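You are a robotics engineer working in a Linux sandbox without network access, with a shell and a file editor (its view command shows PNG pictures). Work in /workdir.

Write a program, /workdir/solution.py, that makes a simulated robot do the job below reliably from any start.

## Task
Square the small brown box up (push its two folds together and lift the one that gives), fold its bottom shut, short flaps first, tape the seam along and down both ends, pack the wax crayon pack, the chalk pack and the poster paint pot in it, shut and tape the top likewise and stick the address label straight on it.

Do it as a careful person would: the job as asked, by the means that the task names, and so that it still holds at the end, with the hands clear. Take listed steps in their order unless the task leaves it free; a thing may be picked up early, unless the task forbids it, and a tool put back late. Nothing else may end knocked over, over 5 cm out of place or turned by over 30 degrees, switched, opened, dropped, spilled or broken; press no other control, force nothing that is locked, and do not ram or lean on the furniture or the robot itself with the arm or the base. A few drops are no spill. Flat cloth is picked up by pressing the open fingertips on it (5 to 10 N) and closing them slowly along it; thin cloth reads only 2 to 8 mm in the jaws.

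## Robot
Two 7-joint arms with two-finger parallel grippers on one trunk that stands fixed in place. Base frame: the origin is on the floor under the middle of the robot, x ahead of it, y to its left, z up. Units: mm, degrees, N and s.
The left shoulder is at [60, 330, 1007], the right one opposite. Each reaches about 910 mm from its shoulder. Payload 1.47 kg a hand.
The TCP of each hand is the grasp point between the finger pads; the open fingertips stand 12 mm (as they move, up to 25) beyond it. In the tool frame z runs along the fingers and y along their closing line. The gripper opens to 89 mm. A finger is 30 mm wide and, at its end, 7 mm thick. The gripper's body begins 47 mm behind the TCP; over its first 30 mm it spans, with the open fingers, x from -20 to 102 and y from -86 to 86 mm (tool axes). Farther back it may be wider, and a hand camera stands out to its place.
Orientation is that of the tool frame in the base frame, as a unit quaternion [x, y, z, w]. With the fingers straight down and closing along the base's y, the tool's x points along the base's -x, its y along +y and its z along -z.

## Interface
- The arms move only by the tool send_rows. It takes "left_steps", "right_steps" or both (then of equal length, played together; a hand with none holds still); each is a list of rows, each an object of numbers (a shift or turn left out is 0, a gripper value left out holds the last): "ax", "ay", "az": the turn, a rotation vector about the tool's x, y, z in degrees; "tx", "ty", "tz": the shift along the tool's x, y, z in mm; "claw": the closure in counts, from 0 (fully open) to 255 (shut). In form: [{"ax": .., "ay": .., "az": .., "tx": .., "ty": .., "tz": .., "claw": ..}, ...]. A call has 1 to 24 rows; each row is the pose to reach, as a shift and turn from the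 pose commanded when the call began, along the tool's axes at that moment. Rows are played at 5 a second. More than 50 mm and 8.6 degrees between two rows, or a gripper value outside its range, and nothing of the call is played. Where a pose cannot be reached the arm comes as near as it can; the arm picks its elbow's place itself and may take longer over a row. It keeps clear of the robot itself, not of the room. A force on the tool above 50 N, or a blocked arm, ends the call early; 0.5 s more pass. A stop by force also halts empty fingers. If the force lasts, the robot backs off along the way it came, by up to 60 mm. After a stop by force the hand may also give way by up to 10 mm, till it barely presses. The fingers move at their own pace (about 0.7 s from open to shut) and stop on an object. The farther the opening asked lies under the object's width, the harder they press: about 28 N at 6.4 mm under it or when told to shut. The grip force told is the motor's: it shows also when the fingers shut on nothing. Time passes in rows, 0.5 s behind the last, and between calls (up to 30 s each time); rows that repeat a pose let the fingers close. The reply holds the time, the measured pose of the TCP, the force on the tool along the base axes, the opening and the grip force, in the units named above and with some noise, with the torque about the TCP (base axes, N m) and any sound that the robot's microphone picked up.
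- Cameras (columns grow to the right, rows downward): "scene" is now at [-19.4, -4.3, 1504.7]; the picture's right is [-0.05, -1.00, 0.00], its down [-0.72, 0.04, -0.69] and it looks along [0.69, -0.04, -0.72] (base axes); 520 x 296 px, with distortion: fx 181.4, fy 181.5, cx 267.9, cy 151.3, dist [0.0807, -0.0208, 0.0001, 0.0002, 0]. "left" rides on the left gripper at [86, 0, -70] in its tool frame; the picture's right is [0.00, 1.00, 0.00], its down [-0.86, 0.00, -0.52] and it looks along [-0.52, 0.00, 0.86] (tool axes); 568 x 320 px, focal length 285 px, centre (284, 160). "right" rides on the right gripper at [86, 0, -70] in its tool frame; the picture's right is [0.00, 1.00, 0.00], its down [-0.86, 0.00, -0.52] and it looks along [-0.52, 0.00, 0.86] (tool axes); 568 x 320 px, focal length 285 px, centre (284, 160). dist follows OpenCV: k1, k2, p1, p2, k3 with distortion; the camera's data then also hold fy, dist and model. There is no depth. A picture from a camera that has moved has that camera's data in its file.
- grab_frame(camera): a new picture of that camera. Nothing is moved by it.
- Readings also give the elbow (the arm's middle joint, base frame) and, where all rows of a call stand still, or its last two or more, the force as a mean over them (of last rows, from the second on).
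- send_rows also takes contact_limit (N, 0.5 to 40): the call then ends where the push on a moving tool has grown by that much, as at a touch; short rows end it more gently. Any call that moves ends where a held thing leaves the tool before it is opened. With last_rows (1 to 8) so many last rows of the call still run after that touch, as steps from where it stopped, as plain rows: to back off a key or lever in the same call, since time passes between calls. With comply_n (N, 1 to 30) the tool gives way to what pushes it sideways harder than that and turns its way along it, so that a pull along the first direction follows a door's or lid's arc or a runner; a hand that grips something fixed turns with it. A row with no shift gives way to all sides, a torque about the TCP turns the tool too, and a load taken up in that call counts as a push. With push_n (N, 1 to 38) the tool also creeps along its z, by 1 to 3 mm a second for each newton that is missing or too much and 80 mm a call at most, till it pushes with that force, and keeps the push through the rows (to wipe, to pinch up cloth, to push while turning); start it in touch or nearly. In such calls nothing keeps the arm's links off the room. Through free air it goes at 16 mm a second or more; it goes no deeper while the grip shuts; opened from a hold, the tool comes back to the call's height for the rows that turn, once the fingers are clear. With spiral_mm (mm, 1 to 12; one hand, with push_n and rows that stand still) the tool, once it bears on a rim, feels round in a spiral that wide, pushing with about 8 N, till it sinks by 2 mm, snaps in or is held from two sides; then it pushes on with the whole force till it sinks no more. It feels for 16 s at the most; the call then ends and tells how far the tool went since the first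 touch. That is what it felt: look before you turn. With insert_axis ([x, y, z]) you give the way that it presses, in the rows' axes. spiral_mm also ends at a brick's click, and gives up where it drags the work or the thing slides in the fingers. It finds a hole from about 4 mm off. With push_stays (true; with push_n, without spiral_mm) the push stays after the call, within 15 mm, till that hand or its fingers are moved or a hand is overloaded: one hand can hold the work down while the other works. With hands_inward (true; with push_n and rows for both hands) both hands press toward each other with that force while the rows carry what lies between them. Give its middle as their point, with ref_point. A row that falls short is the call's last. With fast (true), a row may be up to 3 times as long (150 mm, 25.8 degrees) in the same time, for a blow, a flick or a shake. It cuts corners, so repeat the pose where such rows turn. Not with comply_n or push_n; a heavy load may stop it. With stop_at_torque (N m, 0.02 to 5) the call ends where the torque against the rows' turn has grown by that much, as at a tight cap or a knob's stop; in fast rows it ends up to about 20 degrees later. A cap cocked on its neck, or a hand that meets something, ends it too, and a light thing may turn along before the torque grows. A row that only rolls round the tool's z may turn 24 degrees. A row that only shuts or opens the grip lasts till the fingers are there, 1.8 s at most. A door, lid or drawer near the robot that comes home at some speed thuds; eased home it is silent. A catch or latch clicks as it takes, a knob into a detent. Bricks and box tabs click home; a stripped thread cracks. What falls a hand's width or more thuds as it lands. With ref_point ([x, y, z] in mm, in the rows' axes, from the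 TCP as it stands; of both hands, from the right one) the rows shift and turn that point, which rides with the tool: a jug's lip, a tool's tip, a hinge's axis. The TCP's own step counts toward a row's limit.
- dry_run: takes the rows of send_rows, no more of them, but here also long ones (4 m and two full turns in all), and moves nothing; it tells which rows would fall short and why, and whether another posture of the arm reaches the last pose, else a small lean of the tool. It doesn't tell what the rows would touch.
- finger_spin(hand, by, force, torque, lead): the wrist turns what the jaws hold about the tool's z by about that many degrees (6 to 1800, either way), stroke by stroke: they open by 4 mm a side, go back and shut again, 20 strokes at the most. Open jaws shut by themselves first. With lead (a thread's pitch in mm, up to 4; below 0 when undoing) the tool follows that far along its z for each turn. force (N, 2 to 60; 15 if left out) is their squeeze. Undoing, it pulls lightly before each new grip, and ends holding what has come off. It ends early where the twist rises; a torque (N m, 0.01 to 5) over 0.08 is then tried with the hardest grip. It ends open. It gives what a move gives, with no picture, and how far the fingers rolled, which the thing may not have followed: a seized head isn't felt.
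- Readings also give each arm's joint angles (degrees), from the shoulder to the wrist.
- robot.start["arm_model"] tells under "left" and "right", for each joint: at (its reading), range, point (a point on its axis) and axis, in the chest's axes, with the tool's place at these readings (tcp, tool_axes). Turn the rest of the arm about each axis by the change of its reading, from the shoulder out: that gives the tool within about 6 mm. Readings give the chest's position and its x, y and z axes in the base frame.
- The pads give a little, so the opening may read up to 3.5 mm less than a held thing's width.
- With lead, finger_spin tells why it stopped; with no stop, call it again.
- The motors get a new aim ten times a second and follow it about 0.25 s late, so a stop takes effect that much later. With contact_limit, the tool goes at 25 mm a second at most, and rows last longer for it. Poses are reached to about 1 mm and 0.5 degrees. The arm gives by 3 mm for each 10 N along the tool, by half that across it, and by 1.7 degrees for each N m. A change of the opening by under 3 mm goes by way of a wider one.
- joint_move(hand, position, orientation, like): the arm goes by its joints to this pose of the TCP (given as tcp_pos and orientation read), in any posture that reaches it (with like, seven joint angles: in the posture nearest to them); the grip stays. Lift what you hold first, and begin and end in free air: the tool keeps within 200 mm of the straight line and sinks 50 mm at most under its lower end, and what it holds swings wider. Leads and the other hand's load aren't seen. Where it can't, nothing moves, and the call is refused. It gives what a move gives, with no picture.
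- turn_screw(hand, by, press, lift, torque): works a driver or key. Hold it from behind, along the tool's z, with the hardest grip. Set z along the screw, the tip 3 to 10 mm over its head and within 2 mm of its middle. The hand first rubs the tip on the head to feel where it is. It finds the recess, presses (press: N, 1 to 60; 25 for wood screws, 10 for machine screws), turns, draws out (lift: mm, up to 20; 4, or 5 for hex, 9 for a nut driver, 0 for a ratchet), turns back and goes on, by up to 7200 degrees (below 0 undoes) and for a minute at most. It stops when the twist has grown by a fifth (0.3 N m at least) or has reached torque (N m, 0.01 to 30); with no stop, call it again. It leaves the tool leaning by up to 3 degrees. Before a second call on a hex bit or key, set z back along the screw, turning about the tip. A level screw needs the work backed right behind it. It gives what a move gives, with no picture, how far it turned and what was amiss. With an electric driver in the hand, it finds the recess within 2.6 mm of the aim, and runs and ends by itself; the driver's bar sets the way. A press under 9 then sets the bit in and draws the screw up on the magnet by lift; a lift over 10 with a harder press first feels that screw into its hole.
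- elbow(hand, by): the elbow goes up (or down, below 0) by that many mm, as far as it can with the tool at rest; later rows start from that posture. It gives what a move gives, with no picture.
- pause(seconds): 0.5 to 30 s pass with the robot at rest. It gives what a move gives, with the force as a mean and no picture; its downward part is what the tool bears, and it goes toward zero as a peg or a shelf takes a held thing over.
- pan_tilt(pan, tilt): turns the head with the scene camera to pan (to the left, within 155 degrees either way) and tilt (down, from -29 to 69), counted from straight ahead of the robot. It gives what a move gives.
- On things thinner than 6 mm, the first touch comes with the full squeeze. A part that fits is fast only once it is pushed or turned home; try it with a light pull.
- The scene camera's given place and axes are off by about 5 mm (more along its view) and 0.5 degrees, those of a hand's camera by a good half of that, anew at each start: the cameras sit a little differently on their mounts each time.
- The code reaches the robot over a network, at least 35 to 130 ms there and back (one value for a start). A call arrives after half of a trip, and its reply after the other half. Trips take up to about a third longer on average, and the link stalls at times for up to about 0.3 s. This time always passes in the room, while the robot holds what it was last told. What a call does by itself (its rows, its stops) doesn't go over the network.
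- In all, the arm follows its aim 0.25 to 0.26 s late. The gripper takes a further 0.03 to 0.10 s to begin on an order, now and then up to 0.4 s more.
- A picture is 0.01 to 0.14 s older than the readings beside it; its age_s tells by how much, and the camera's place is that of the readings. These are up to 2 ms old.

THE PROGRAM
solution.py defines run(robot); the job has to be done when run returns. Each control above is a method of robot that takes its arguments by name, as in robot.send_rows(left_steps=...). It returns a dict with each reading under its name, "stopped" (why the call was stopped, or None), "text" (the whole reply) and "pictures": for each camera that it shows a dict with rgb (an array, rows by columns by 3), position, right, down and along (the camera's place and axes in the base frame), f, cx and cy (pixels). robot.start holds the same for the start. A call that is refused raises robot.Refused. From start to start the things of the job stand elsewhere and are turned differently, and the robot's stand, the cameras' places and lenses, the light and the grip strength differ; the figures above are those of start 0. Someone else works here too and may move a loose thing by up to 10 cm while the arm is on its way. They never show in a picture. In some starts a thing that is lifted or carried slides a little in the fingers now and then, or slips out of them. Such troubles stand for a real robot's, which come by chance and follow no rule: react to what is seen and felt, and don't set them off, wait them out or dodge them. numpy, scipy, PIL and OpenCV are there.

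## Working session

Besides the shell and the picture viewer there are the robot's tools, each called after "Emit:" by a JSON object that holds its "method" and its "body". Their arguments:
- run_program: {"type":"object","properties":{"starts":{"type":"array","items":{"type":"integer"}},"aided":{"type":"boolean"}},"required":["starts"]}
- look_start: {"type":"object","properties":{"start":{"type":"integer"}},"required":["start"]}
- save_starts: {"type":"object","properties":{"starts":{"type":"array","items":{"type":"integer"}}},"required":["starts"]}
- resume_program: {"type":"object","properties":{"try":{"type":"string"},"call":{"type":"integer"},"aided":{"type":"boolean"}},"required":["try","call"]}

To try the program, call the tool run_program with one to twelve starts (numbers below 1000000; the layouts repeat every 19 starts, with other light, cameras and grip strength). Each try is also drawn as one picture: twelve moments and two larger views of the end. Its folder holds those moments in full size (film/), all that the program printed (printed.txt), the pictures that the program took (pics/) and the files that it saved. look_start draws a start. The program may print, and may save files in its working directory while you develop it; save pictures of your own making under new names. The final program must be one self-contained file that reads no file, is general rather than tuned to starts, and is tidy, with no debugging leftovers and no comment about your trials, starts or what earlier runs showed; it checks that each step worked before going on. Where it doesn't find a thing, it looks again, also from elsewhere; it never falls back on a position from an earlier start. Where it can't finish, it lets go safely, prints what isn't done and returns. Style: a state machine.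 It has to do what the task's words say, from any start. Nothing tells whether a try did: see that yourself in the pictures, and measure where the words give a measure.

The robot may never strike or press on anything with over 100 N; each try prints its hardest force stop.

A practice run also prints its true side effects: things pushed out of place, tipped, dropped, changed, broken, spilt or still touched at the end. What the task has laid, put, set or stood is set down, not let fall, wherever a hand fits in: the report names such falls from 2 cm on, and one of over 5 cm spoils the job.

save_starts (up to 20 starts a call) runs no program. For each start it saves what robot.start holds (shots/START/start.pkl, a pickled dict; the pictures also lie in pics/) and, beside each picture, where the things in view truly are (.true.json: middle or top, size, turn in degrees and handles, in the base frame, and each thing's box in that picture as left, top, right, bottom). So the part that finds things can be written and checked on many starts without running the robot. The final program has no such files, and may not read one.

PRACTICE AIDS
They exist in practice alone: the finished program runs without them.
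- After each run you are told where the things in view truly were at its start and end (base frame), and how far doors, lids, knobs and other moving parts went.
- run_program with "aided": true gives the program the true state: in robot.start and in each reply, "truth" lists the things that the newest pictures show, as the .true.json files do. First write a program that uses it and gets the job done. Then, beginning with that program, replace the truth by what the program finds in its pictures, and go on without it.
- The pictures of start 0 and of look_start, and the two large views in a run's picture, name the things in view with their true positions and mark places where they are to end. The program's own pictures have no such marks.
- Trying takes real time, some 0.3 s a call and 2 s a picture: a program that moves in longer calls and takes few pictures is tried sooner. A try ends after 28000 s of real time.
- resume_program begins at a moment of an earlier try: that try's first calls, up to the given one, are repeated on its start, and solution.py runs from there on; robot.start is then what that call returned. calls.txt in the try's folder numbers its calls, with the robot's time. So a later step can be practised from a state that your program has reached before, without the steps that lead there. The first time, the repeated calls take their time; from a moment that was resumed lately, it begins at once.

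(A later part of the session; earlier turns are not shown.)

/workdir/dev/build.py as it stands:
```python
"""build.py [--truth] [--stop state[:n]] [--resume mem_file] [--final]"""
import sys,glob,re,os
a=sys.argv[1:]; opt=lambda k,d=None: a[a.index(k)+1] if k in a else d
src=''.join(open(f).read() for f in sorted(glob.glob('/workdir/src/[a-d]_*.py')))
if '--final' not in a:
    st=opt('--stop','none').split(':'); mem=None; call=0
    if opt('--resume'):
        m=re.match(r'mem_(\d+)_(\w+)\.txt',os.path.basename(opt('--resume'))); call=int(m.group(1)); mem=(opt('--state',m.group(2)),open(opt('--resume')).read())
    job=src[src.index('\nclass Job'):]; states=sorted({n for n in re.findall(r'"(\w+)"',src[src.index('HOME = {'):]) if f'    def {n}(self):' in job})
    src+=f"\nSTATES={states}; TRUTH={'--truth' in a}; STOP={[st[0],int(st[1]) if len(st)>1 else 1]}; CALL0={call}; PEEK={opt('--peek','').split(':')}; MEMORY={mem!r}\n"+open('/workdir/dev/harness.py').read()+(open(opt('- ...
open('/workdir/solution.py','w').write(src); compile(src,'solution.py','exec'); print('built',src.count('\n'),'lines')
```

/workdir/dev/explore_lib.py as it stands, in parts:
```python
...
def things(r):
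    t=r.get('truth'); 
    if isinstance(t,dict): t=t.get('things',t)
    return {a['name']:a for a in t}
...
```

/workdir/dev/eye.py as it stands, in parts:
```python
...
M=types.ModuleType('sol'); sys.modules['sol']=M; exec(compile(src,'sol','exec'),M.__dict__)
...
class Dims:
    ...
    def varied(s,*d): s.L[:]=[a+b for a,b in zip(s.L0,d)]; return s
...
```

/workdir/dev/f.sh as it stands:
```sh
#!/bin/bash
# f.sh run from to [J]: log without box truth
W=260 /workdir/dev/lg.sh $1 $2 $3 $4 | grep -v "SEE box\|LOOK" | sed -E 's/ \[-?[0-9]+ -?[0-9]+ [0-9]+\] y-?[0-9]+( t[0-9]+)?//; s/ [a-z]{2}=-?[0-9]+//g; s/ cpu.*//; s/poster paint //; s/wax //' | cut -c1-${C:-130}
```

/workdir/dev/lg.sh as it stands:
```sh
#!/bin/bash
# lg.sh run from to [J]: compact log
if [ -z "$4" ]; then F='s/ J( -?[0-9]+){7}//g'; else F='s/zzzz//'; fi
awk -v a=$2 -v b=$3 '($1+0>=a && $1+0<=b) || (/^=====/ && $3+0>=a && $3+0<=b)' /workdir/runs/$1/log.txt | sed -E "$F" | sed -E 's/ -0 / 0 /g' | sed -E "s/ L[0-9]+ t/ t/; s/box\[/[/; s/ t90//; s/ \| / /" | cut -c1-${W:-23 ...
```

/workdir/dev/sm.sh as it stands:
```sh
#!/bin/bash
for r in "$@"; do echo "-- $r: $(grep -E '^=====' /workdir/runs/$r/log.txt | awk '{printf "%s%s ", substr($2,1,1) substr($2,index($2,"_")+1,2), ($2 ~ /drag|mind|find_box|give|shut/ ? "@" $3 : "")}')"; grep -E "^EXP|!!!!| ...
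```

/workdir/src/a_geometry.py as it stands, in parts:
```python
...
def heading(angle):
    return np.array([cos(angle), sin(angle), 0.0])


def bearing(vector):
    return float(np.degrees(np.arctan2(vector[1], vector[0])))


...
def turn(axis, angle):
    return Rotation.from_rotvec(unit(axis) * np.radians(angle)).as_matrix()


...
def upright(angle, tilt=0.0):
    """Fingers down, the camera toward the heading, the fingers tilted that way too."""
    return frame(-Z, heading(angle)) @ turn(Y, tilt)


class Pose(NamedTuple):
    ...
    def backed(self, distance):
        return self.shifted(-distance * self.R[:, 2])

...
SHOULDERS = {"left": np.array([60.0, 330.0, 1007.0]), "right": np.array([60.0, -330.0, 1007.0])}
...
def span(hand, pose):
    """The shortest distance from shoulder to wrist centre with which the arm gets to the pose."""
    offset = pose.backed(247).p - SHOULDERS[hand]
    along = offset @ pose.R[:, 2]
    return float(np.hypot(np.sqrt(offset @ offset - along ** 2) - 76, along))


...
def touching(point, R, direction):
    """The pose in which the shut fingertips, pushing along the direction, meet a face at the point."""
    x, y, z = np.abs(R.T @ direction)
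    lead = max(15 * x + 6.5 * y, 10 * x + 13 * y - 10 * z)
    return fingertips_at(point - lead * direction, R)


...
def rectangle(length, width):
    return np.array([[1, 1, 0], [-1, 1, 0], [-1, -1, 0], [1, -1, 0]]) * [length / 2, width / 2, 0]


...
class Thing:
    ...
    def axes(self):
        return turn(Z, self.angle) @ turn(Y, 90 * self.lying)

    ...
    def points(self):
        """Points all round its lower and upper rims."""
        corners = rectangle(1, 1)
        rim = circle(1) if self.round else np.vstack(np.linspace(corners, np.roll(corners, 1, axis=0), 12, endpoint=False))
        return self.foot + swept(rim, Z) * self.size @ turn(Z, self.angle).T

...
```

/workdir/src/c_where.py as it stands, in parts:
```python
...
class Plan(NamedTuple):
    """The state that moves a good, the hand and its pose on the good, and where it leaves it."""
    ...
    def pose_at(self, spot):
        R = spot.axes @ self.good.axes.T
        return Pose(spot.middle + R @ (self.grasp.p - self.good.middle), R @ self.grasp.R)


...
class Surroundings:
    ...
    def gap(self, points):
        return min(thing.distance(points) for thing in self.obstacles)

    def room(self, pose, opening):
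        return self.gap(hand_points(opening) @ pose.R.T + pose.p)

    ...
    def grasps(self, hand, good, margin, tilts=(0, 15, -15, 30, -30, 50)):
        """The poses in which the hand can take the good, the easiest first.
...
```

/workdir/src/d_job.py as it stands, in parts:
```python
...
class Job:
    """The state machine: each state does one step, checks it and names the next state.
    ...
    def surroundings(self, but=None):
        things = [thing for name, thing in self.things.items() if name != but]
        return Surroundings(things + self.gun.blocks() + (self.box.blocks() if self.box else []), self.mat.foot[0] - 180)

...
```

```bash
cd /workdir && dev/sm.sh 084_start195; dev/f.sh 084_start195 423 445
```

```text
-- 084_start195: fgo mgo@426 fgo mgo@446 fgo mgo@466 fgo mgo@486 fgo gup@506 
!!!!! TROUBLE 424 [1628] no hand gets at the goods;!!!!! TROUBLE 444 [1628] no hand gets at the goods;!!!!! TROUBLE 464 [1628] no hand gets at the goods;!!!!! TROUBLE 484 [1628] no hand gets at the goods;!!!!! TROUBLE 504 [1628] no hand gets at the goods;
423 SEE crayon pack sup 0.73 769 -41 741 a7.7  err -0.6 -0.3 0.7
423 SEE crayon pack sup 0.41 768 -40 758 a6.7  err -1.8 1.4 -0.3
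4243 |l 592 420 1059 F 0 -0 0 w89
===== mind_goods 426
4274 |r 623 -399 1127 F -1 0 0 w89
4286 |r 480 -470 1070 F -1 0 -1 w89
4297 |l 592 419 1059 F 0 0 0 w89
4308 |l 590 331 1060 F 0 -0 0 w89
4319 |r 480 -470 1070 F -1 1 1 w89
===== find_goods 431
432 t915 |r 552 -334 1049 F 0 -0 0 w89
433 t916 |r 554 -331 1048 F 0 1 0 w89
435 t919 |l 590 328 1060 F -1 0 0 w89
436 t920 |l 590 331 1060 F -1 0 1 w89
437 t924 |r 479 -468 1069 F 0 -0 -1 w89
438 t924 |r 480 -470 1069 F 0 0 0 w89
439 t927 |l 558 60 1096 F 0 1 0 w89 |r 623 -401 1126 F 1 0 -1 w89
442 t930 |l 666 164 1092 F 0 -1 0 w89
443 SEE crayon pack sup 0.70 769 -41 741 a7.6  err -0.7 0.2 0.6
443 SEE crayon pack sup 0.39 768 -40 758 a7.4  err -1.7 1.4 0.4
444 t933 |l 589 420 1059 F 1 0 -1 w89
```

```bash
cd /workdir && cat > /tmp/p1.py <<'EOF'
import sys; sys.path.insert(0,'dev')
from eye import *
import itertools
m=eval(open('runs/083_start195/mem_426_mind_goods.txt').read(),{**M.__dict__,'array':np.array})
job=M.Job(None,None); job.__dict__.update(m['job']); g=job.things[M.CRAYONS]; S=job.surroundings(but=g.name)
print(job.things[M.FEEDER], S.front)
P=[]
for (i,off),hand,tilt,roll in itertools.product(enumerate([0,*(M.rectangle(47,27)@g.axes.T)]),M.HANDS,(0,15,30,55),(0,45,-45,90,-90)):
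    tip=M.touching(g.top+off,M.upright(M.bearing(g.foot-M.SHOULDERS[hand]),tilt)@M.turn(Z,roll),-Z)
    if all(M.span(hand,p)<M.EASY_SPAN and S.room(p,0)>8 for p in (tip,tip.backed(40),tip.backed(80))): P.append(((i,hand[0],tilt,roll),M.Plan('drag',g,hand,tip,g)))
print([k for k,_ in P])
for a in range(165,300,15):
    o=[]
    for d in (40,80,120,160,200):
        way=[g.varied(*s*M.heading(a)) for s in range(20,d+1,20)]
        o.append('%d:g%.0f n%d %s'%(d,min(S.gap(w.points()) for w in way),sum(all(M.span(p.hand,p.pose_at(w))<M.EASY_SPAN and S.room(p.pose_at(w),0)>8 for w in way) for _,p in P),''.join(h[0] for h in M.HANDS if any(S.grasps(h,way[-1],15)))))
    print(a,*o,sep=' | ')
EOF
dev/py /tmp/p1.py
```

```text
Thing(name='label feeder', foot=array([797.1,  54. , 730. ]), angle=np.float64(10.113811030142825), size=(118, 120, 75)) 496.73159999999996
[(0, 'r', 30, -45), (3, 'l', 30, -90), (3, 'l', 55, 45), (3, 'r', 15, 0), (3, 'r', 15, 45), (3, 'r', 15, -45), (3, 'r', 15, 90), (3, 'r', 15, -90), (4, 'r', 30, 0), (4, 'r', 30, 45), (4, 'r', 30, -45), (4, 'r', 30, -90)]
165 | 40:g-14 n6  | 80:g-14 n2  | 120:g-14 n1 l | 160:g-14 n1 lr | 200:g-14 n1 lr
180 | 40:g-5 n3  | 80:g-5 n1  | 120:g-5 n0 r | 160:g-5 n0  | 200:g-5 n0 l
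195 | 40:g3 n1  | 80:g3 n0  | 120:g3 n0  | 160:g-6 n0  | 200:g-9 n0 
210 | 40:g8 n1  | 80:g8 n0  | 120:g2 n0  | 160:g-20 n0  | 200:g-20 n0 
225 | 40:g13 n1  | 80:g13 n0  | 120:g-6 n0  | 160:g-20 n0  | 200:g-20 n0 
240 | 40:g16 n1  | 80:g16 n0  | 120:g-6 n0  | 160:g-20 n0  | 200:g-20 n0 
255 | 40:g19 n1  | 80:g19 n0  | 120:g1 n0  | 160:g-20 n0  | 200:g-20 n0 
270 | 40:g20 n1  | 80:g20 n0  | 120:g17 n0  | 160:g-15 n0  | 200:g-20 n0 
285 | 40:g20 n3  | 80:g20 n0  | 120:g20 n0  | 160:g14 n0  | 200:g7 n0 
```

```bash
cd /workdir && ls && ls runs | tail -15 && ls runs/082_start217 | head -50 && wc -l src/*
```

```text
all_scene.png
dev
m.png
m2.png
pics
runs
shots
solution.py
src
src_064
src_069
src_076
src_081
start0
081_start204
081_start205
081_start207
082_start195
082_start203
082_start211
082_start212
082_start216
082_start217
082_start221
082_start225
082_start227
082_start228
083_start195
084_start195
calls.txt
film
film.png
log.txt
mem_000_survey.txt
mem_023_face_box.txt
mem_026_square_up.txt
mem_042_stand_up.txt
mem_058_fold_short_flaps.txt
mem_074_fold_long_flaps.txt
mem_085_hold_flaps.txt
mem_091_check_flaps.txt
mem_093_take_gun.txt
mem_102_lay_gun.txt
mem_106_take_gun.txt
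mem_117_aim_gun.txt
mem_121_tape.txt
mem_152_lay_gun.txt
mem_159_check_tape.txt
mem_168_turn_over.txt
mem_193_spread_flaps.txt
mem_201_find_goods.txt
mem_214_fetch.txt
mem_223_pack.txt
mem_226_mind_goods.txt
mem_232_find_goods.txt
mem_247_fetch.txt
mem_256_pack.txt
mem_263_find_goods.txt
mem_278_fetch.txt
mem_286_set_down.txt
mem_289_mind_goods.txt
mem_295_find_goods.txt
mem_309_fetch.txt
mem_318_pack.txt
mem_322_mind_goods.txt
mem_328_find_goods.txt
mem_343_fetch.txt
mem_351_set_down.txt
mem_359_find_goods.txt
mem_373_fetch.txt
mem_382_pack.txt
mem_385_mind_goods.txt
mem_391_find_goods.txt
mem_406_drag.txt
mem_412_mind_goods.txt
mem_418_find_goods.txt
mem_432_drag.txt
mem_438_mind_goods.txt
mem_444_find_goods.txt
  467 src/a_geometry.py
  184 src/b_arms.py
  199 src/c_vision.py
  108 src/c_where.py
  899 src/d_job.py
 1857 total
```

```bash
cd /workdir && dev/py dev/build.py --resume runs/082_start217/mem_391_find_goods.txt --stop fold_short_flaps && wc -l solution.py && cat src/c_where.py
```

```text
built 1963 lines
1963 solution.py


# ---------------------------------------------------------------- getting at the goods

class Plan(NamedTuple):
    """The state that moves a good, the hand and its pose on the good, and where it leaves it."""
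    state: str
    good: Thing
    hand: str
    grasp: Pose
    spot: Thing

    def pose_at(self, spot):
        R = spot.axes @ self.good.axes.T
        return Pose(spot.middle + R @ (self.grasp.p - self.good.middle), R @ self.grasp.R)


@dataclass
class Surroundings:
    """What the hands have to keep off, and the x of the table's front edge."""
    obstacles: list
    front: float

    def gap(self, points):
        return min(thing.distance(points) for thing in self.obstacles)

    def room(self, pose, opening):
        return self.gap(hand_points(opening) @ pose.R.T + pose.p)

    def passable(self, hand, grasp, good, margin):
        """Whether the hand gets down to this grasp of the good, and up again with it."""
        if grasp.R[2, 2] > -cos(65) or max(span(hand, grasp), span(hand, grasp.backed(80))) > EASY_SPAN + 6:
            return False
        way = [grasp.backed(back) for back in (0, 11, 22, 33, 44, 66, 88)] + [grasp.backed(110).shifted(up * Z) for up in (0, 50, 100)]
        return all(self.room(pose, good.size[1] + 20) > margin and self.gap(good.points() + pose.p - grasp.p) > margin - 6
                   for pose in way)

    def grasps(self, hand, good, margin, tilts=(0, 15, -15, 30, -30, 50)):
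        """The poses in which the hand can take the good, the easiest first.

        The right hand holds a pack near one end, so that the camera fits into the box with it.
        """
        ahead = bearing(good.foot - SHOULDERS[hand])
        angles = sorted(good.angle + np.arange(0, 360, 20 if good.round else 180), key=lambda angle: abs(wrap(angle - ahead)))
        tilts, offsets = ((0,), (25,)) if hand == "right" else (tilts, (0, -25, 25))
        foot, lowest = (good.foot + 7 * heading(good.angle), 31) if good.lying else (good.foot, good.size[2] - 2)
        for tilt, offset, angle in itertools.product(tilts, (0,) if good.name == POT else offsets, angles):
            height = max(5 + 24 * cos(tilt) + 15 * abs(sin(tilt)), lowest, 33 * (hand == "right"))
            grasp = Pose(foot + offset * heading(angle) + height * Z, upright(angle, tilt))
            if abs(twist(hand, grasp)) < 125 and self.passable(hand, grasp, good, margin):
                yield grasp

    def righting_grasps(self, pot, margin):
        """The left hand's grasps of the lying pot from which a quarter turn stands it up."""
        return (grasp for grasp in self.grasps("left", pot, margin, (-30, 60)) if grasp.R[:, 2] @ heading(pot.angle) < 0)

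    def handy(self, good, margin):
        """Whether the right hand gets at the good there, and the left one can stand it up if need be."""
        return any(self.direct(good, margin)) and (not good.lying or any(self.righting_grasps(good, margin)))

    def direct(self, good, margin):
        """Plans in which the right hand takes the good from where it is."""
        return (Plan("fetch", good, "right", grasp, good) for grasp in self.grasps("right", good, margin))

    def relays(self, good, margin, righting=False):
        """Plans in which the left hand carries the good to where the right one gets at it.

        Righting, it stands the lying pot up on the way.
        """
        grasps = self.righting_grasps(good, margin) if righting else self.grasps("left", good, margin)
        plans = [Plan("fetch", good, "left", grasp, good) for grasp in itertools.islice(grasps, 6)]
        size = SIZES[POT] if righting else good.size
        spots = [Thing(good.name, np.array([self.front + x, y, TABLE]), angle, size) for x, y, angle in
                 itertools.product(range(58, 160, 25), range(-100, 181, 20), range(0, 360, 30)) if plans]
        spots = [spot for spot in spots if span("right", Pose(spot.top + 80 * Z, upright(0))) < EASY_SPAN + 10]
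        for spot in sorted(spots, key=lambda spot: 0.02 * spot.foot[1] - min(self.gap(spot.points()), 45)):
            plan = next((plan for plan in plans if abs(twist("left", plan.pose_at(spot))) < 100
                         and self.passable("left", plan.pose_at(spot), spot, max(margin, 12))), None)
            if plan and all(self.handy(spot.varied(*error, 0), margin + 4) for error in ((0, 0), (5, 5), (5, -5))):
                yield plan._replace(spot=spot)

    def drags(self, good):
        """Plans in which a fingertip on the good draws it to where it can be grasped."""
        def clear(hand, poses):
            return all(span(hand, pose) < EASY_SPAN and self.room(pose, 0) > 8 for pose in poses)

        corners = [] if good.name == POT else rectangle(good.size[0] / 2, good.size[1] / 2) @ good.axes.T
        plans = []
        for offset, hand, tilt, roll in itertools.product([0, *corners], HANDS, (0, 15, 30, 55), (0, 45, -45, 90, -90)):
            tip = touching(good.top + offset, upright(bearing(good.foot - SHOULDERS[hand]), tilt) @ turn(Z, roll), -Z)
            if clear(hand, (tip, tip.backed(40), tip.backed(80))):
                plans.append(Plan("drag", good, hand, tip, good))
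        gap = min(self.gap(good.points()) - 1, 10)
        for distance, angle in itertools.product(range(40, 201, 40), range(0, 360, 15)):
            way = [good.varied(*shift * heading(angle)) for shift in range(20, distance + 1, 20)]
            if way[-1].foot[0] > self.front + 50 and all(self.gap(spot.points()) > gap for spot in way):
                usable = (plan for plan in plans if clear(plan.hand, map(plan.pose_at, way)))
                if any(any(self.grasps(hand, way[-1], 15)) for hand in HANDS):
                    yield from (plan._replace(spot=way[-1]) for plan in usable)

    def plans(self, good, margin):
        """Some plans that keep the margin round the hand, the best first; with no margin, drags."""
        if margin:
            kinds = [self.relays(good, margin, righting=True)] * good.lying + [self.direct(good, margin), self.relays(good, margin)]
        else:
            kinds = [self.drags(good)]
        for plans in kinds:
            yield from itertools.islice(plans, 12)
```

```bash
cd /workdir && cat src/d_job.py | head -480
```

```text
# ---------------------------------------------------------------- the job

HOME = {"left": Pose(np.array([590.0, 330.0, 1060.0]), upright(0)),
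        "right": Pose(np.array([480.0, -470.0, 1070.0]), upright(0))}
LEVEL = Pose(np.array([700.0, 330.0, 1000.0]), upright(0, 80))    # here the left wrist is bent upward
EDGEWISE = Pose(np.array([620.0, 170.0, 980.0]), frame(X, Y))
BY_THE_GUN = Pose(np.array([580.0, -470.0, 1060.0]), upright(-60))
PLAIN_POSTURE = (0, 0, 0, 90, 0, 90, 0)
WINGED_POSTURE = (-40, 14, 43, 89, -9, 81, 3)
PINCH_POSTURE = (45, 0, 0, 143, -100, 80, 52)
GUN_POSTURE = (15, 15, -40, 90, 10, 80, 40)
LABEL_POSTURE = (60, 39, -35, 136, 31, -70, 103)
WORK_X, WORK_Y, WORK_ANGLE = 625.0, (-255.0, -190.0), 53.0   # where both arms get at all of the box
GOODS = (CRAYONS, CHALK, POT)
GOODS_EXTENT = (220, 260)                                    # how far around a guess the goods are sought
STEPS = ("square the box up", "shut and tape the bottom", *(f"pack the {name}" for name in GOODS),
         "shut and tape the top", "stick the label on")
RECOVERY = {**dict.fromkeys(("take_gun", "aim_gun", "tape", "lay_gun", "mind_gun"), "mind_gun"),
            **dict.fromkeys(("find_goods", "plan_anew", "drag", "fetch", "set_down", "pack", "mind_goods"), "mind_goods"),
            **dict.fromkeys(("take_label", "stick_label", "mind_label"), "mind_label"),
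            "survey": "survey", "check_label": "give_up"}


class Job:
    """The state machine: each state does one step, checks it and names the next state.

    A state that meets with trouble is followed by its recovery state, by default find_box.
    """

    def __init__(self, arms, eyes):
        self.arms, self.eyes = arms, eyes
        self.state = "survey"
        self.visits, self.setbacks = Counter(), Counter()
        self.done = set()
        self.tube = self.box = self.mat = self.work_place = None
        self.gun = self.gun_home = self.gun_grasp = None
        self.sag = 0.0                  # how far the held gun's roller hangs aside
        self.taped = False              # whether the side of the box that is up has its tape
        self.things = {}                # what else stands on the table, by name
        self.plan = None                # for the good that is being moved
        self.stack = 0.0                # height of the packs in the box
        self.tint_areas = Counter()     # how much of each good's tint shows in the box
        self.skew = 0.0                 # of the fingers on the label

    def run(self):
        while self.state:
            patience = 8 if self.arms.carrying else 5       # a load is first put away in the proper way
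            if max(self.setbacks.values(), default=0) >= patience or self.visits[self.state] >= 5 * patience:
                self.state = "give_up"
            self.visits[self.state] += 1
            try:
                self.state = getattr(self, self.state)()
            except Trouble as trouble:
                print(f"{self.state}: {trouble}")
                self.setbacks[self.state] += 1
                self.state = RECOVERY.get(self.state, "find_box")

    # ---- helpers

    def achieve(self, step):
        self.done.add(step)
        self.setbacks.clear()

    def look(self, *hands):
        return [self.eyes.view(self.arms, hand) for hand in hands]

    def seek(self, hand, views, guess, extent=(140, 140)):
        """Find a thing in the views or, failing that, with this hand's camera from other places."""
        if views and (found := self.eyes.find(views, guess, extent)):
            return found
        start = self.arms.pose(hand)
        eye, angle = at_height(start.p + start.R @ CAMERA_PLACE, 1200), bearing(start.R[:, 1]) + 90
        for shift in (-20 * X, 100 * Y - 40 * X, -100 * Y - 40 * X):
            self.arms.go(hand, within_reach(hand, looking(eye + shift, guess.middle, angle)), gently=True)
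            if found := self.eyes.find(self.look(hand), guess, np.add(extent, 40)):
                break
        need(found, f"the {guess.name} is nowhere to be seen")
        self.arms.go(hand, start, gently=True)
        return found

    def go_home(self, hand, by_way_of=()):
        """Take the hand to its rest, and undo the elbow's drift."""
        self.arms.go(hand, [*by_way_of, HOME[hand]])
        self.arms.swing(hand, HOME[hand], PLAIN_POSTURE)

    def withdraw(self, hand):
        """From wherever the hand is: set down what it holds, let go and go to its rest."""
        arms = self.arms
        if hand in arms.carrying:
            arms.go(hand, arms.pose(hand).at_height(TABLE + 15), touch=4)
        arms.grip(hand, min(arms.opening(hand) + 12, FULL_OPENING))
        if arms.pose(hand).p[2] < 1040:
            eased = arms.pose(hand).shifted(np.clip(1.5 * arms.force(hand), -30, 30) + 2 * Z)
            way = (eased, eased.backed(65), eased.backed(65).at_height(1090))
            arms.go(hand, [within_reach(hand, pose, -10) for pose in way], step=20)
        arms.swing(hand, HOME[hand], PLAIN_POSTURE)

    def overview(self):
        """A view of the table's right half from above, and two of its left half."""
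        self.arms.move(left=looking([595, 60, 1200], [595, 60, 0], 0), right=looking([660, -400, 1230], [660, -400, 0], 0),
                       openings=dict.fromkeys(HANDS, FULL_OPENING), gently=True)
        views = self.look("right", "left")
        self.arms.go("left", looking([680, 170, 1200], [780, 140, TABLE], 0), gently=True)
        return views + self.look("left")

    def box_view(self, hand):
        box = self.box
        if hand == "left":
            return looking(box.point(260, 0, 230), box.point(20, 0, -40), box.angle - 90)
        return looking(box.point(0, -200, 280), box.point(0, 0, -50), box.angle - 180)

    def observe_box(self, *hands):
        """Take these hands to their views of the box, and measure it anew."""
        self.arms.move(**{hand: self.box_view(hand) for hand in hands}, gently=True,
                       openings=dict.fromkeys(hands, FULL_OPENING))
        self.box = self.seek(hands[-1], self.look(*hands), self.box)
        return self.box

    def surroundings(self, but=None):
        things = [thing for name, thing in self.things.items() if name != but]
        return Surroundings(things + self.gun.blocks() + (self.box.blocks() if self.box else []), self.mat.foot[0] - 180)

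    # ---- squaring up

    def survey(self):
        """Look the table over; views of the flat box from several sides calibrate the hand cameras."""
        arms, eyes = self.arms, self.eyes
        for hand in ("right", "left"):
            arms.swing(hand, HOME[hand], PLAIN_POSTURE)
        views = overview = self.overview()
        self.go_home("left")
        tube = self.seek("right", overview[:1], Tube(np.array([690, -80, TABLE + 2]), 0), (90, 180))
        for hand, sides in (("right", ((75, 0), (-75, 0))), ("left", ((-70, 270), (80, 270)))):
            for angle, aside in sides:
                view = looking(tube.middle + [-50, aside, 420], tube.middle + aside / 4 * Y, angle)
                arms.go(hand, [arms.pose(hand)._replace(R=upright(0, 20)), within_reach(hand, view)], gently=True)
                views = views + self.look(hand)
            self.go_home(hand)
        mat = eyes.best_fit(overview, Thing(MAT, at_height(tube.middle, TABLE), 0, SIZES[MAT]), (80, 80))[1]
        self.mat, self.tube = eyes.fit(views, [mat, tube], calibrate=True)

        beside_mat = Gun(np.array([860, self.mat.foot[1] - 330, TABLE + 29]), 15)
        self.gun = self.gun_home = self.seek("right", overview[:1], beside_mat, (150, 120))
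        for name in (*GOODS, LABEL):
            guess = Thing(name, np.array([730, 130, TABLE + (name == LABEL) * SIZES[FEEDER][2]]), 0, SIZES[name])
            self.things[name] = self.seek("left", overview, guess, GOODS_EXTENT)
        label = self.things[LABEL]
        self.things[FEEDER] = Thing(FEEDER, at_height(label.foot, TABLE), label.angle, SIZES[FEEDER])

        best = np.array([max(WORK_X, self.mat.foot[0] - 75), np.clip(self.mat.foot[1] + 28, *WORK_Y), self.mat.top[2]])
        goods = np.vstack([self.things[name].points() for name in GOODS])
        self.work_place = max((best - shift * Y for shift in range(0, 31, 5)),
                              key=lambda place: min(20, Box(place, WORK_ANGLE, False).blocks()[0].distance(goods)))
        return "face_box"

    def fold_fingers(self, angle):
        """Both hands' poses, facing this heading, on the mat just outside the flat box's folds."""
        tube = self.tube
        axes, away = turn(Z, angle), heading(tube.angle)
        spare = abs(sin(angle - tube.angle)) * tube.right
        lefts = [touching(tube.fold - 15 * tube.right - 14 * spare + shift * away,
                          axes @ turn(Y, -pitch) @ turn(X, -10) @ upright(0), -Z)
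                 for pitch in (28, 34, 40, 46) for shift in (5, -15, 25)]
        rights = [touching(tube.fold + 402 * tube.right + 8 * spare + shift * away,
                           axes @ turn(Y, -pitch) @ turn(X, 2) @ upright(-90), -Z)
                  for pitch in (0, 8, 16, 24) for shift in (-8, -25, 12)]
        return [max(poses, key=lambda pose: min(self.surroundings().room(pose, 0), 12, EASY_SPAN + 12 - span(hand, pose.shifted(60 * Z))))
                for hand, poses in zip(HANDS, (lefts, rights))]

    def face_box(self):
        """Hold a hand over each fold of the flat box, and see whether it lies well for squaring up."""
        arms = self.arms
        left, right = self.fold_fingers(np.clip(self.tube.angle, -15, 6))
        arms.move(left=within_reach("left", left.shifted(150 * Z)), gently=True,
                  right=within_reach("right", right.shifted(170 * Z)), openings=dict.fromkeys(HANDS, FULL_OPENING))
        was, self.tube = self.tube, self.seek("right", self.look("right", "left"), self.tube)
        if norm(self.tube.fold - was.fold) > 25:
            return "face_box"
        roomy = min(self.surroundings().room(pose, 0) for pose in self.fold_fingers(self.tube.angle)) > 5
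        return "square_up" if -15 < self.tube.angle < 6 and (roomy or self.visits["straighten"]) else "straighten"

    def meet_folds(self, angle):
        """Stand a finger beside each fold of the flat box, and bring both up to it."""
        arms, tube = self.arms, self.tube
        left, right = self.fold_fingers(angle)
        left, right = left.shifted(1.5 * Z), right.shifted(6.5 * Z)
        arms.move(left=[within_reach("left", left.shifted(110 * Z)), left.shifted(65 * Z)],
                  right=[within_reach("right", right.shifted(110 * Z)), right.shifted(65 * Z)],
                  openings=dict.fromkeys(HANDS, 0))
        need(not arms.move(left=left, right=right, touch=4), "a finger did not get down beside the box")
        left, right = left.shifted(12 * tube.right), right.shifted(-13 * tube.right)
        arms.move(left=left, right=right, step=6)
        return left, right

    def straighten(self):
        """Turn the flat box, between two fingers, to lie straight in the mat's middle."""
        arms, tube, goal = self.arms, self.tube, Tube(self.mat.top - 15 * X + 187 * heading(87), -3.0)
        left, right = self.meet_folds(goal.angle)

        def carried(pose, squeeze):
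            offset = pose.backed(-finger_length(0)).p - tube.middle
            return [fingertips_at(tube.middle + share * (goal.middle - tube.middle) + turn(Z, share * (goal.angle - tube.angle))
                                  @ (offset + share * squeeze * tube.right), pose.R) for share in np.linspace(0, 1, 9)]

        skew = abs(sin(goal.angle - tube.angle))
        arms.move(left=carried(left, 14 * skew), right=carried(right.shifted(-14 * tube.right), -8 * skew), step=10, loaded=True)
        apart = {"left": -12 * goal.right, "right": 14 * goal.right}
        arms.move(**{hand: [arms.pose(hand).shifted(apart[hand] + up * Z) for up in (1, 60)] for hand in HANDS}, step=20)
        self.tube = goal
        return "face_box"

    def square_up(self):
        """Push the two folds of the flat box together and lift the right one, which gives."""
        arms = self.arms
        left, right = self.meet_folds(self.tube.angle)
        tube = self.tube

        def lifted(angle, squeeze, higher=0):
            return right.shifted((150 * sin(angle) + higher) * Z - (150 * (1 - cos(angle)) + squeeze) * tube.right)

        arms.move(left=left.shifted(-2.5 * Z), right=right)     # any higher, and the fold would lock
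        arms.go("right", lifted(0, 26), step=8, loaded=True)
        push = arms.force("right") @ tube.right
        need(push > 6, "the folds slipped from the fingers")
        firm = np.clip(26 * (28 + 3 * self.setbacks["square_up"]) / push, 35, 70)
        arms.go("right", lifted(0, firm), step=5, loaded=True)
        arms.go("right", lifted(12, firm), step=3, loaded=True)
        arc = [lifted(20, 0.75 * firm, -3), lifted(30, 0.55 * firm, -3), lifted(45, 24, -4)]
        if arms.go("right", arc, step=8, loaded=True, touch=13) or arms.force("right") @ tube.right > 15:
            arms.go("right", [lifted(30, 24), lifted(0, 20), lifted(0, -8)], step=6, loaded=True)
            raise Trouble("the fold did not give")
        for stages, seconds in (([(60, 24, -5), (76, 24, -5)], 8), ([(62, 9, 3), (50, -5, 5), (40, -22, 5)], 4)):
            arms.go("right", [lifted(*stage) for stage in stages], step=10, loaded=True)
            arms.rest(seconds)
        arms.move(left=left.shifted(-10 * tube.right + 50 * Z), step=20,
                  right=arms.pose("right").shifted(20 * tube.right + 80 * Z))
        arms.move(left=[arms.pose("left").backed(130), HOME["left"]], openings=dict.fromkeys(HANDS, FULL_OPENING),
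                  right=[arms.pose("right").at_height(1000),
                         view_from_above("right", tube.middle - 30 * tube.right, 450, tube.angle)], gently=True)
        self.tube = self.seek("right", self.look("right"), replace(tube, opened=44.0))
        need(self.tube.opened > 25, "the box stayed flat")
        return "stand_up"

    @staticmethod
    def tube_section(opened):
        """The corners of the box's section and the pinch of its upper flap, from its left fold."""
        wall = np.array([0, -150 * cos(opened), 150 * sin(opened)])
        corners = np.array([0 * Y, -224 * Y, wall, wall - 224 * Y])
        R = np.column_stack([-Y, -Z, X]) @ turn(Y, 30) @ turn(Z, 180)
        return corners, Pose(wall + [10 - TUBE / 2, -70, CARD / 2], R)

    def stand_up(self):
        """Bend the box past square so that it stays open, and stand it with its bottom up."""
        arms, tube = self.arms, self.tube

        def holding(fold, axes, opened):
            pinch = self.tube_section(opened)[1]
            return Pose(fold + axes @ pinch.p, axes @ pinch.R)

        start = tube.fold + CARD * Z
        pinch = holding(start, turn(Z, tube.angle), tube.opened)
        arms.go("right", HOME["right"])
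        arms.swing("right", Pose(np.array([520.0, -220.0, 1020.0]), self.tube_section(0)[1].R), PINCH_POSTURE)
        arms.go("right", pinch.backed(70), 46, gently=True)
        arms.go("right", pinch, step=20)
        arms.take("right", "flap", CARD)
        fold = np.array([660, tube.middle[1] + 40, start[2] + 1])
        arms.go("right", [holding(start + share * (fold - start) + 2 * Z,
                                  turn(Z, tube.angle * (1 - share)) @ turn(X, -64 * share), tube.opened)
                          for share in np.linspace(0, 1, 9)[1:]], step=20, swing=5)
        bends = [holding(fold - 2 * Z, turn(X, -roll), opened)
                 for opened, roll in ((60, 58), (79, 48), (100, 37), (118, 27), (133, 18))]
        arms.go("right", bends, step=12, swing=5, loaded=True)
        arms.rest(25)                   # the creases take a set only in time
        arms.go("right", bends[3:0:-1], step=12, swing=5, loaded=True)

        corners = self.tube_section(79)[0]
        middle = corners.mean(axis=0)
        corners = np.vstack([corners + TUBE / 2 * X, corners - TUBE / 2 * X]) - middle
        start = fold + turn(X, -48) @ middle

        def carried(share, height):
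            axes = turn(Z, WORK_ANGLE * share) @ turn(Y, 90 * share) @ turn(X, -48 * (1 - share))
            z = self.work_place[2] + height - (corners @ axes.T)[:, 2].min()
            return holding(at_height(start + share * (self.work_place - start), z) - axes @ middle, axes, 79)

        arms.go("right", [carried(share, 30) for share in np.linspace(0, 1, 11)] + [carried(1, 12)], step=20, swing=5)
        need(arms.go("right", carried(1, -10), touch=3), "the box did not come to stand")
        arms.grip("right", 40)
        arms.go("right", arms.pose("right").backed(65), step=20)
        aside = np.array([440.0, -560.0, 1080.0])
        arms.go("right", [arms.pose("right").shifted(40 * Z - 40 * X), arms.pose("right")._replace(p=aside)])
        arms.swing("right", Pose(aside, upright(-90)), PLAIN_POSTURE)
        self.box = Box(self.work_place, WORK_ANGLE, bottom_up=True, shear=-11.0)
        self.achieve("square the box up")
        return "fold_short_flaps"

    # ---- folding

    def ready_left_arm(self):
        """With the elbow out and low, the wrist does not lock straight at the box's near end."""
        self.go_home("left")
        self.arms.swing("left", HOME["left"], WINGED_POSTURE)
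        self.arms.lower_elbow("left", 1190)

    def fold_short_flaps(self):
        """Push both short flaps in at once; the open right hand then holds both down."""
        arms = self.arms
        self.ready_left_arm()
        box = self.observe_box(*HANDS)

        def pushing(flap, folded, radius, offset, lean):
            stage = replace(box, shear=box.shear * np.clip(1 - folded / 50, 0, 1))
            point, _, into = stage.on_flap(flap, max(folded, box.flaps[flap] - 16), radius, offset)
            return touching(point, box.leaning(lean, 0, -box.along if flap == "near" else -box.across), into)

        # The two pushes are offset so that they square the box too.
        left = [pushing("near", folded, radius, -20, 62) for folded, radius in
                ((-90, 56), (10, 56), (30, 56), (50, 55), (70, 54), (85, 52), (102, 50))]
        right = [reachable("right", (pushing("far", folded, radius, 5, lean) for lean in range(least, 30, 2)))
                 for folded, radius, least in
                 ((-90, 56, 8), (10, 56, 8), (30, 57, 4), (50, 58, 0), (70, 59, 0), (83, 60, 0), (92, 60, 0))]
        arms.move(left=left[0].backed(45), right=within_reach("right", right[0].shifted(55 * Z)),
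                  openings=dict.fromkeys(HANDS, 0))
        arms.move(left=left[0], right=[right[0].shifted(25 * Z), right[0]], step=20)
        need(not arms.move(left=left[1:], right=right[1:], step=8, touch=20), "a short flap jammed")
        need(min(arms.force(hand)[2] for hand in HANDS) > 0.5, "a short flap slipped from the finger")
        left, right = pushing("near", 102, 50, 15, 62), pushing("far", 92, 60, -36, 0)
        arms.move(left=left, right=right, step=8, loaded=True)
        R, openings = right.R, np.linspace(0, FULL_OPENING, 9)[1:]
        arms.go("right", [fingertips_at(box.point(-52 * (1 - opening / FULL_OPENING), -36, -6), R, opening)
                          for opening in openings], openings, step=20, loaded=True)
        hold = arms.aim["right"]
        arms.go("left", left.backed(60).shifted(20 * Z), step=15)
        arms.go("right", [hold.shifted(-18 * Z), hold.shifted(-7 * Z)], step=6, loaded=True)
        self.box = replace(box, shear=0.0, flaps={**box.flaps, "far": 97.0, "near": 97.0})
        box = self.observe_box("left")
        need(min(box.flaps["far"], box.flaps["near"]) > 80, "a short flap sprang up")
        return "fold_long_flaps"

    def fold_long_flaps(self):
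        """The left hand rolls one long flap over the short ones, the right one folds the other."""
        arms, box = self.arms, self.box

        def rolling(folded, lift=0.0):
            point, out, into = box.on_flap("left", folded, 58, HALF_LENGTH - 16)
            return Pose(point + (CARD / 2 - lift) * into, frame(-box.along * cos(20) - out * sin(20), out))

        def straddling(folded, inward=22.0):
            point = box.on_flap("right", folded, 55)[0]
            return fingertips_at(point + inward * box.across, upright(box.angle - 90), 44)

        pinch = rolling(box.flaps["left"])
        arms.go("left", pinch.backed(70), 45)
        arms.go("left", pinch, step=25)
        need(1.5 < arms.grip("left", 0) < 7, "the fingers missed the long flap")
        arms.go("left", [rolling(folded) for folded in (15, 30, 45, 60, 75)], step=8, loaded=True)

        start = box.flaps["right"]
        arms.shift("right", 110 * Z - 10 * box.across, step=20)
        arms.go("right", straddling(start, 0).shifted(55 * Z), 44)
        arms.go("right", straddling(start, 0), step=15)
        need(not arms.go("right", [straddling(folded) for folded in (start, 15, 30, 45, 60, 73)], step=8, touch=20),
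             "a long flap jammed")
        arms.go("left", rolling(75, 3), 10, loaded=True)
        arms.go("left", rolling(75, 3).backed(60), step=10, loaded=True)
        arms.go("right", straddling(89), step=5, loaded=True)
        return "hold_flaps"

    def shut_again(self):
        """Push down folded flaps that have sprung up."""
        self.ready_left_arm()
        box = self.observe_box(*HANDS)
        pose = fingertips_at(box.point(-10), upright(box.angle - 90), 74)
        self.arms.go("right", pose.shifted(110 * Z), 74)
        need(not self.arms.go("right", pose.shifted(5 * Z), touch=30), "a flap jammed")
        return "hold_flaps"

    def hold_flaps(self):
        """The left hand takes the shut flaps over from the right one."""
        arms, box = self.arms, self.box
        arms.press("right", 10)
        hold = fingertips_at(box.point(82, 0, 12), box.leaning(55, 0, -box.along), 50)
        arms.go("left", [hold.shifted(40 * Z + 40 * box.along), hold.shifted(25 * Z)], 50)
        arms.go("left", hold.shifted(3 * Z), step=10)
        arms.press("left", 20)
        arms.shift("right", 60 * Z, step=20)
        self.box = box.folded(90, 90)
        return "check_flaps"

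    def check_flaps(self):
        """See that the box is held shut, and where it stands."""
        box = self.observe_box("right")
        need(self.arms.force("left")[2] > 8, "the left hand does not hold the flaps")
        need(self.arms.pose("left").p[2] < box.point()[2] + 35, "the flaps do not lie flat")
        return "take_gun"

    # ---- taping

    def gun_on_box(self, along, up, tilt):
        """The hand's pose for the roller's middle over the seam, the gun tilted forward."""
        box = self.box
        ahead = -Z * cos(tilt) - box.along * sin(tilt)
        axes = np.column_stack([ahead, np.cross(ahead, box.across), -box.across])
        return Pose(box.point(along, -self.sag, up) + axes @ self.gun_grasp.p, axes @ self.gun_grasp.R)

    def gun_raising(self):
        """The hand's way from the lying gun to the gun on edge in free air beside the box.

        Lifted flat, the gun would sag in the fingers; so it is set on edge right over the table.
        """
        gun, grasp = self.gun, self.gun_grasp
        edge = Gun(np.array([730, self.box.foot[1] - 350, gun.roller[2]]), -15)
        way = [Gun(gun.roller + share * (edge.roller - gun.roller), gun.angle + share * (edge.angle - gun.angle))
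               .hand(grasp, 3, 55 * share) for share in np.linspace(0, 1, 7)]
        return [within_reach("right", pose) for pose in way + [edge.hand(grasp, 40, 65), edge.hand(grasp, 250, 70)]]

    def gun_seat(self):
        """Where the hand's camera sees the red parts of the held gun."""
        red, green, blue = cv2.split(cv2.blur(np.float32(self.arms.picture("right")["rgb"]), (3, 3)))
        return red - green > 2 * np.abs(green - blue) + 15

    def take_gun(self):
        """Take the tape gun by the front of its handle; if it lies too far off for that, draw it near."""
        arms = self.arms
        if arms.pose("right").p[2] > 900:
            arms.go("right", BY_THE_GUN, FULL_OPENING)
            arms.swing("right", BY_THE_GUN, GUN_POSTURE)
        arms.go("right", view_from_above("right", self.gun.point(-130, 30), 320, self.gun.angle), FULL_OPENING, gently=True)
        for final in (False, True):
            self.gun = self.seek("right", self.look("right"), self.gun)
            tilt = max(gun.tilt_needed() for gun in (self.gun, self.gun_home)[:1 + self.taped])
            self.gun_grasp = Gun.grasp(tilt)
            grasp = self.gun.hand(self.gun_grasp)
            if not final:
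                arms.go("right", within_reach("right", grasp.backed(110)), gently=True)
        arms.go("right", grasp.backed(45), 44)
        need(not arms.go("right", grasp, touch=10), "the fingers came down on the gun")
        arms.take("right", "gun's handle", 23.5)
        if self.taped or tilt != WORKING_TILT:
            return "lay_gun"
        seat = self.gun_seat()
        arms.go("right", self.gun_raising(), step=20, swing=4)
        need((seat ^ self.gun_seat()).sum() < 0.15 * seat.sum(), "the gun slid in the fingers")
        return "aim_gun"

    def aim_gun(self):
        """Show the roller to the left camera; the edge of the tape on it tells how far the gun sags."""
        box, strip, self.sag = self.box, np.arange(0.0, 49.0), 0.0
        self.arms.go("right", [self.gun_on_box(0, 80, 10), self.gun_on_box(0, 26, -5)], step=25, swing=6, gently=True)
        for _ in range(3):
            self.arms.go("right", self.gun_on_box(0, 26, -5))
            view, = self.look("left")
            tints = view.tint_at("brown", [box.point(8, across, 34) for across in strip])
            drops = tints[:-4] - np.maximum(tints[4:], 0)
            sag = strip[2 + drops.argmax()] - TAPE_WIDTH / 2
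            need(drops.max() > 0.4 and abs(self.sag + sag) < 30, "the roller is not over the seam")
            self.sag += sag
            if abs(sag) < 4:
                break
        return "tape"

    def roller_place(self):
        """Where the roller is, along the seam and over the box's upper face."""
        pose = self.arms.pose("right")
        offset = pose.p - pose.R @ self.gun_grasp.R.T @ self.gun_grasp.p - self.box.point()
        return offset @ self.box.along, offset[2]

    def tape(self):
        """Run the tape up the far end, along the seam and down the near end, and cut it.

        The fingers bear little torque, so the gun always points about the way that it presses.
        """
        arms, at, box = self.arms, self.gun_on_box, self.box
        end, low = HALF_LENGTH + CARD / 2 + ROLLER, -52 if box.bottom_up else -43
        lean = next((lean for lean in range(-60, -30) if span("right", at(-137, low, lean)) < EASY_SPAN + 8), -30)
        arms.go("right", [at(-30, 45, -5), at(-150, 50, -25), at(-137, 10, lean)], step=25, swing=6, gently=True)
        need(not arms.go("right", at(-137, low, lean), touch=4), "the gun did not get down the far end")
```

Emit:
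{"method": "resume_program", "body": {"try": "082_start217", "call": 391, "aided": true}}

```text
start 217: the program ran to its end; ended at 1125 s after 165 calls; force stops 0; side effects: parcel paint was dropped, not set down; picture: runs/085_start217/film.png
truly, at the start (base frame, mm): wax crayon pack middle [585.0, 63.0, 741.0], turned 53.0 degrees; small brown box inside top [632.0, -191.0, 810.0], turned -99.0 degrees; chalk pack middle [708.0, 87.0, 748.0], turned 180.0 degrees; poster paint pot middle [683.0, 223.0, 758.0], turned 171.0 degrees; address label middle [838.0, 50.0, 805.0], turned -92.0 degrees; small yellow t-shirt middle [731.0, 560.0, 737.0]; small brown box back bottom flap middle [565.0, -332.0, 743.0], turned to 0.0 degrees (shut 90.0, open 0.0); small brown box front bottom flap middle [588.0, -184.0, 734.0], turned to 0.0 degrees (shut 90.0, open 0.0); small brown box left bottom flap middle [598.0, -150.0, 740.0], turned to 0.0 degrees (shut 90.0, open 0.0); small brown box back wall middle [652.0, -346.0, 743.0], turned to 178.0 degrees (shut 90.0, open 0.0); folded yellow t-shirt middle [721.0, 917.0, 761.0], turned -89.0 degrees
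truly, at the end (base frame, mm): small brown box middle [676.0, -177.0, 784.0], turned -37.0 degrees; wax crayon pack middle [577.0, -217.0, 750.0], turned 77.0 degrees; chalk pack middle [587.0, -223.0, 779.0], turned -97.0 degrees; poster paint pot middle [652.0, -251.0, 766.0], turned -109.0 degrees; address label middle [838.0, 50.0, 805.0], turned -92.0 degrees; small brown box back top flap middle [575.0, -299.0, 873.0], turned to -7.3 degrees (shut 90.0, open 0.0); small brown box left top flap middle [544.0, -174.0, 868.0], turned to 13.4 degrees (shut 90.0, open 0.0); small brown box right top flap middle [716.0, -303.0, 869.0], turned to 0.0 degrees (shut 90.0, open 0.0); small brown box front top flap middle [680.0, -171.0, 873.0], turned to -10.1 degrees (shut 90.0, open 0.0); small brown box back wall middle [578.0, -295.0, 784.0], turned to 87.6 degrees (shut 90.0, open 0.0); small brown box right wall middle [716.0, -304.0, 784.0], turned to 92.4 degrees (shut 90.0, open 0.0); small brown box left wall middle [538.0, -169.0, 784.0], turned to 92.4 degrees (shut 90.0, open 0.0); small brown box left bottom flap middle [567.0, -193.0, 737.0], turned to 89.7 degrees (shut 90.0, open 0.0); small brown box right bottom flap middle [687.0, -279.0, 737.0], turned to 89.7 degrees (shut 90.0, open 0.0); small brown box front bottom flap middle [653.0, -207.0, 734.0], turned to 90.0 degrees (shut 90.0, open 0.0); red tape gun middle [679.0, -521.0, 759.0], turned 12.0 degrees
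truly, parts that move: small brown box back bottom flap turns from 90 (shut) to 0 (open) degrees: 0 at the start, -1.9 to 90.3 on the way, 90 at the end; small brown box front bottom flap turns from 90 (shut) to 0 (open) degrees: 0 at the start, -0.6 to 90.3 on the way, 90 at the end; small brown box left bottom flap turns from 90 (shut) to 0 (open) degrees: 0 at the start, 0 to 97.9 on the way, 89.7 at the end; small brown box back wall turns from 90 (shut) to 0 (open) degrees: 178 at the start, 46.3 to 178 on the way, 87.6 at the end; small brown box back top flap turns from 90 (shut) to 0 (open) degrees: 0 at the start, -21.4 to 3.5 on the way, -7.3 at the end; small brown box left wall turns from 90 (shut) to 0 (open) degrees: 2 at the start, 2 to 133.7 on the way, 92.4 at the end; small brown box front top flap turns from 90 (shut) to 0 (open) degrees: 0 at the start, -27.2 to 2.2 on the way, -10.1 at the end; small brown box left top flap turns from 90 (shut) to 0 (open) degrees: 0 at the start, 0 to 35.1 on the way, 13.4 at the end
@509 pack: the chalk pack did not go down into the box
HALT fold_short_flaps 556
```

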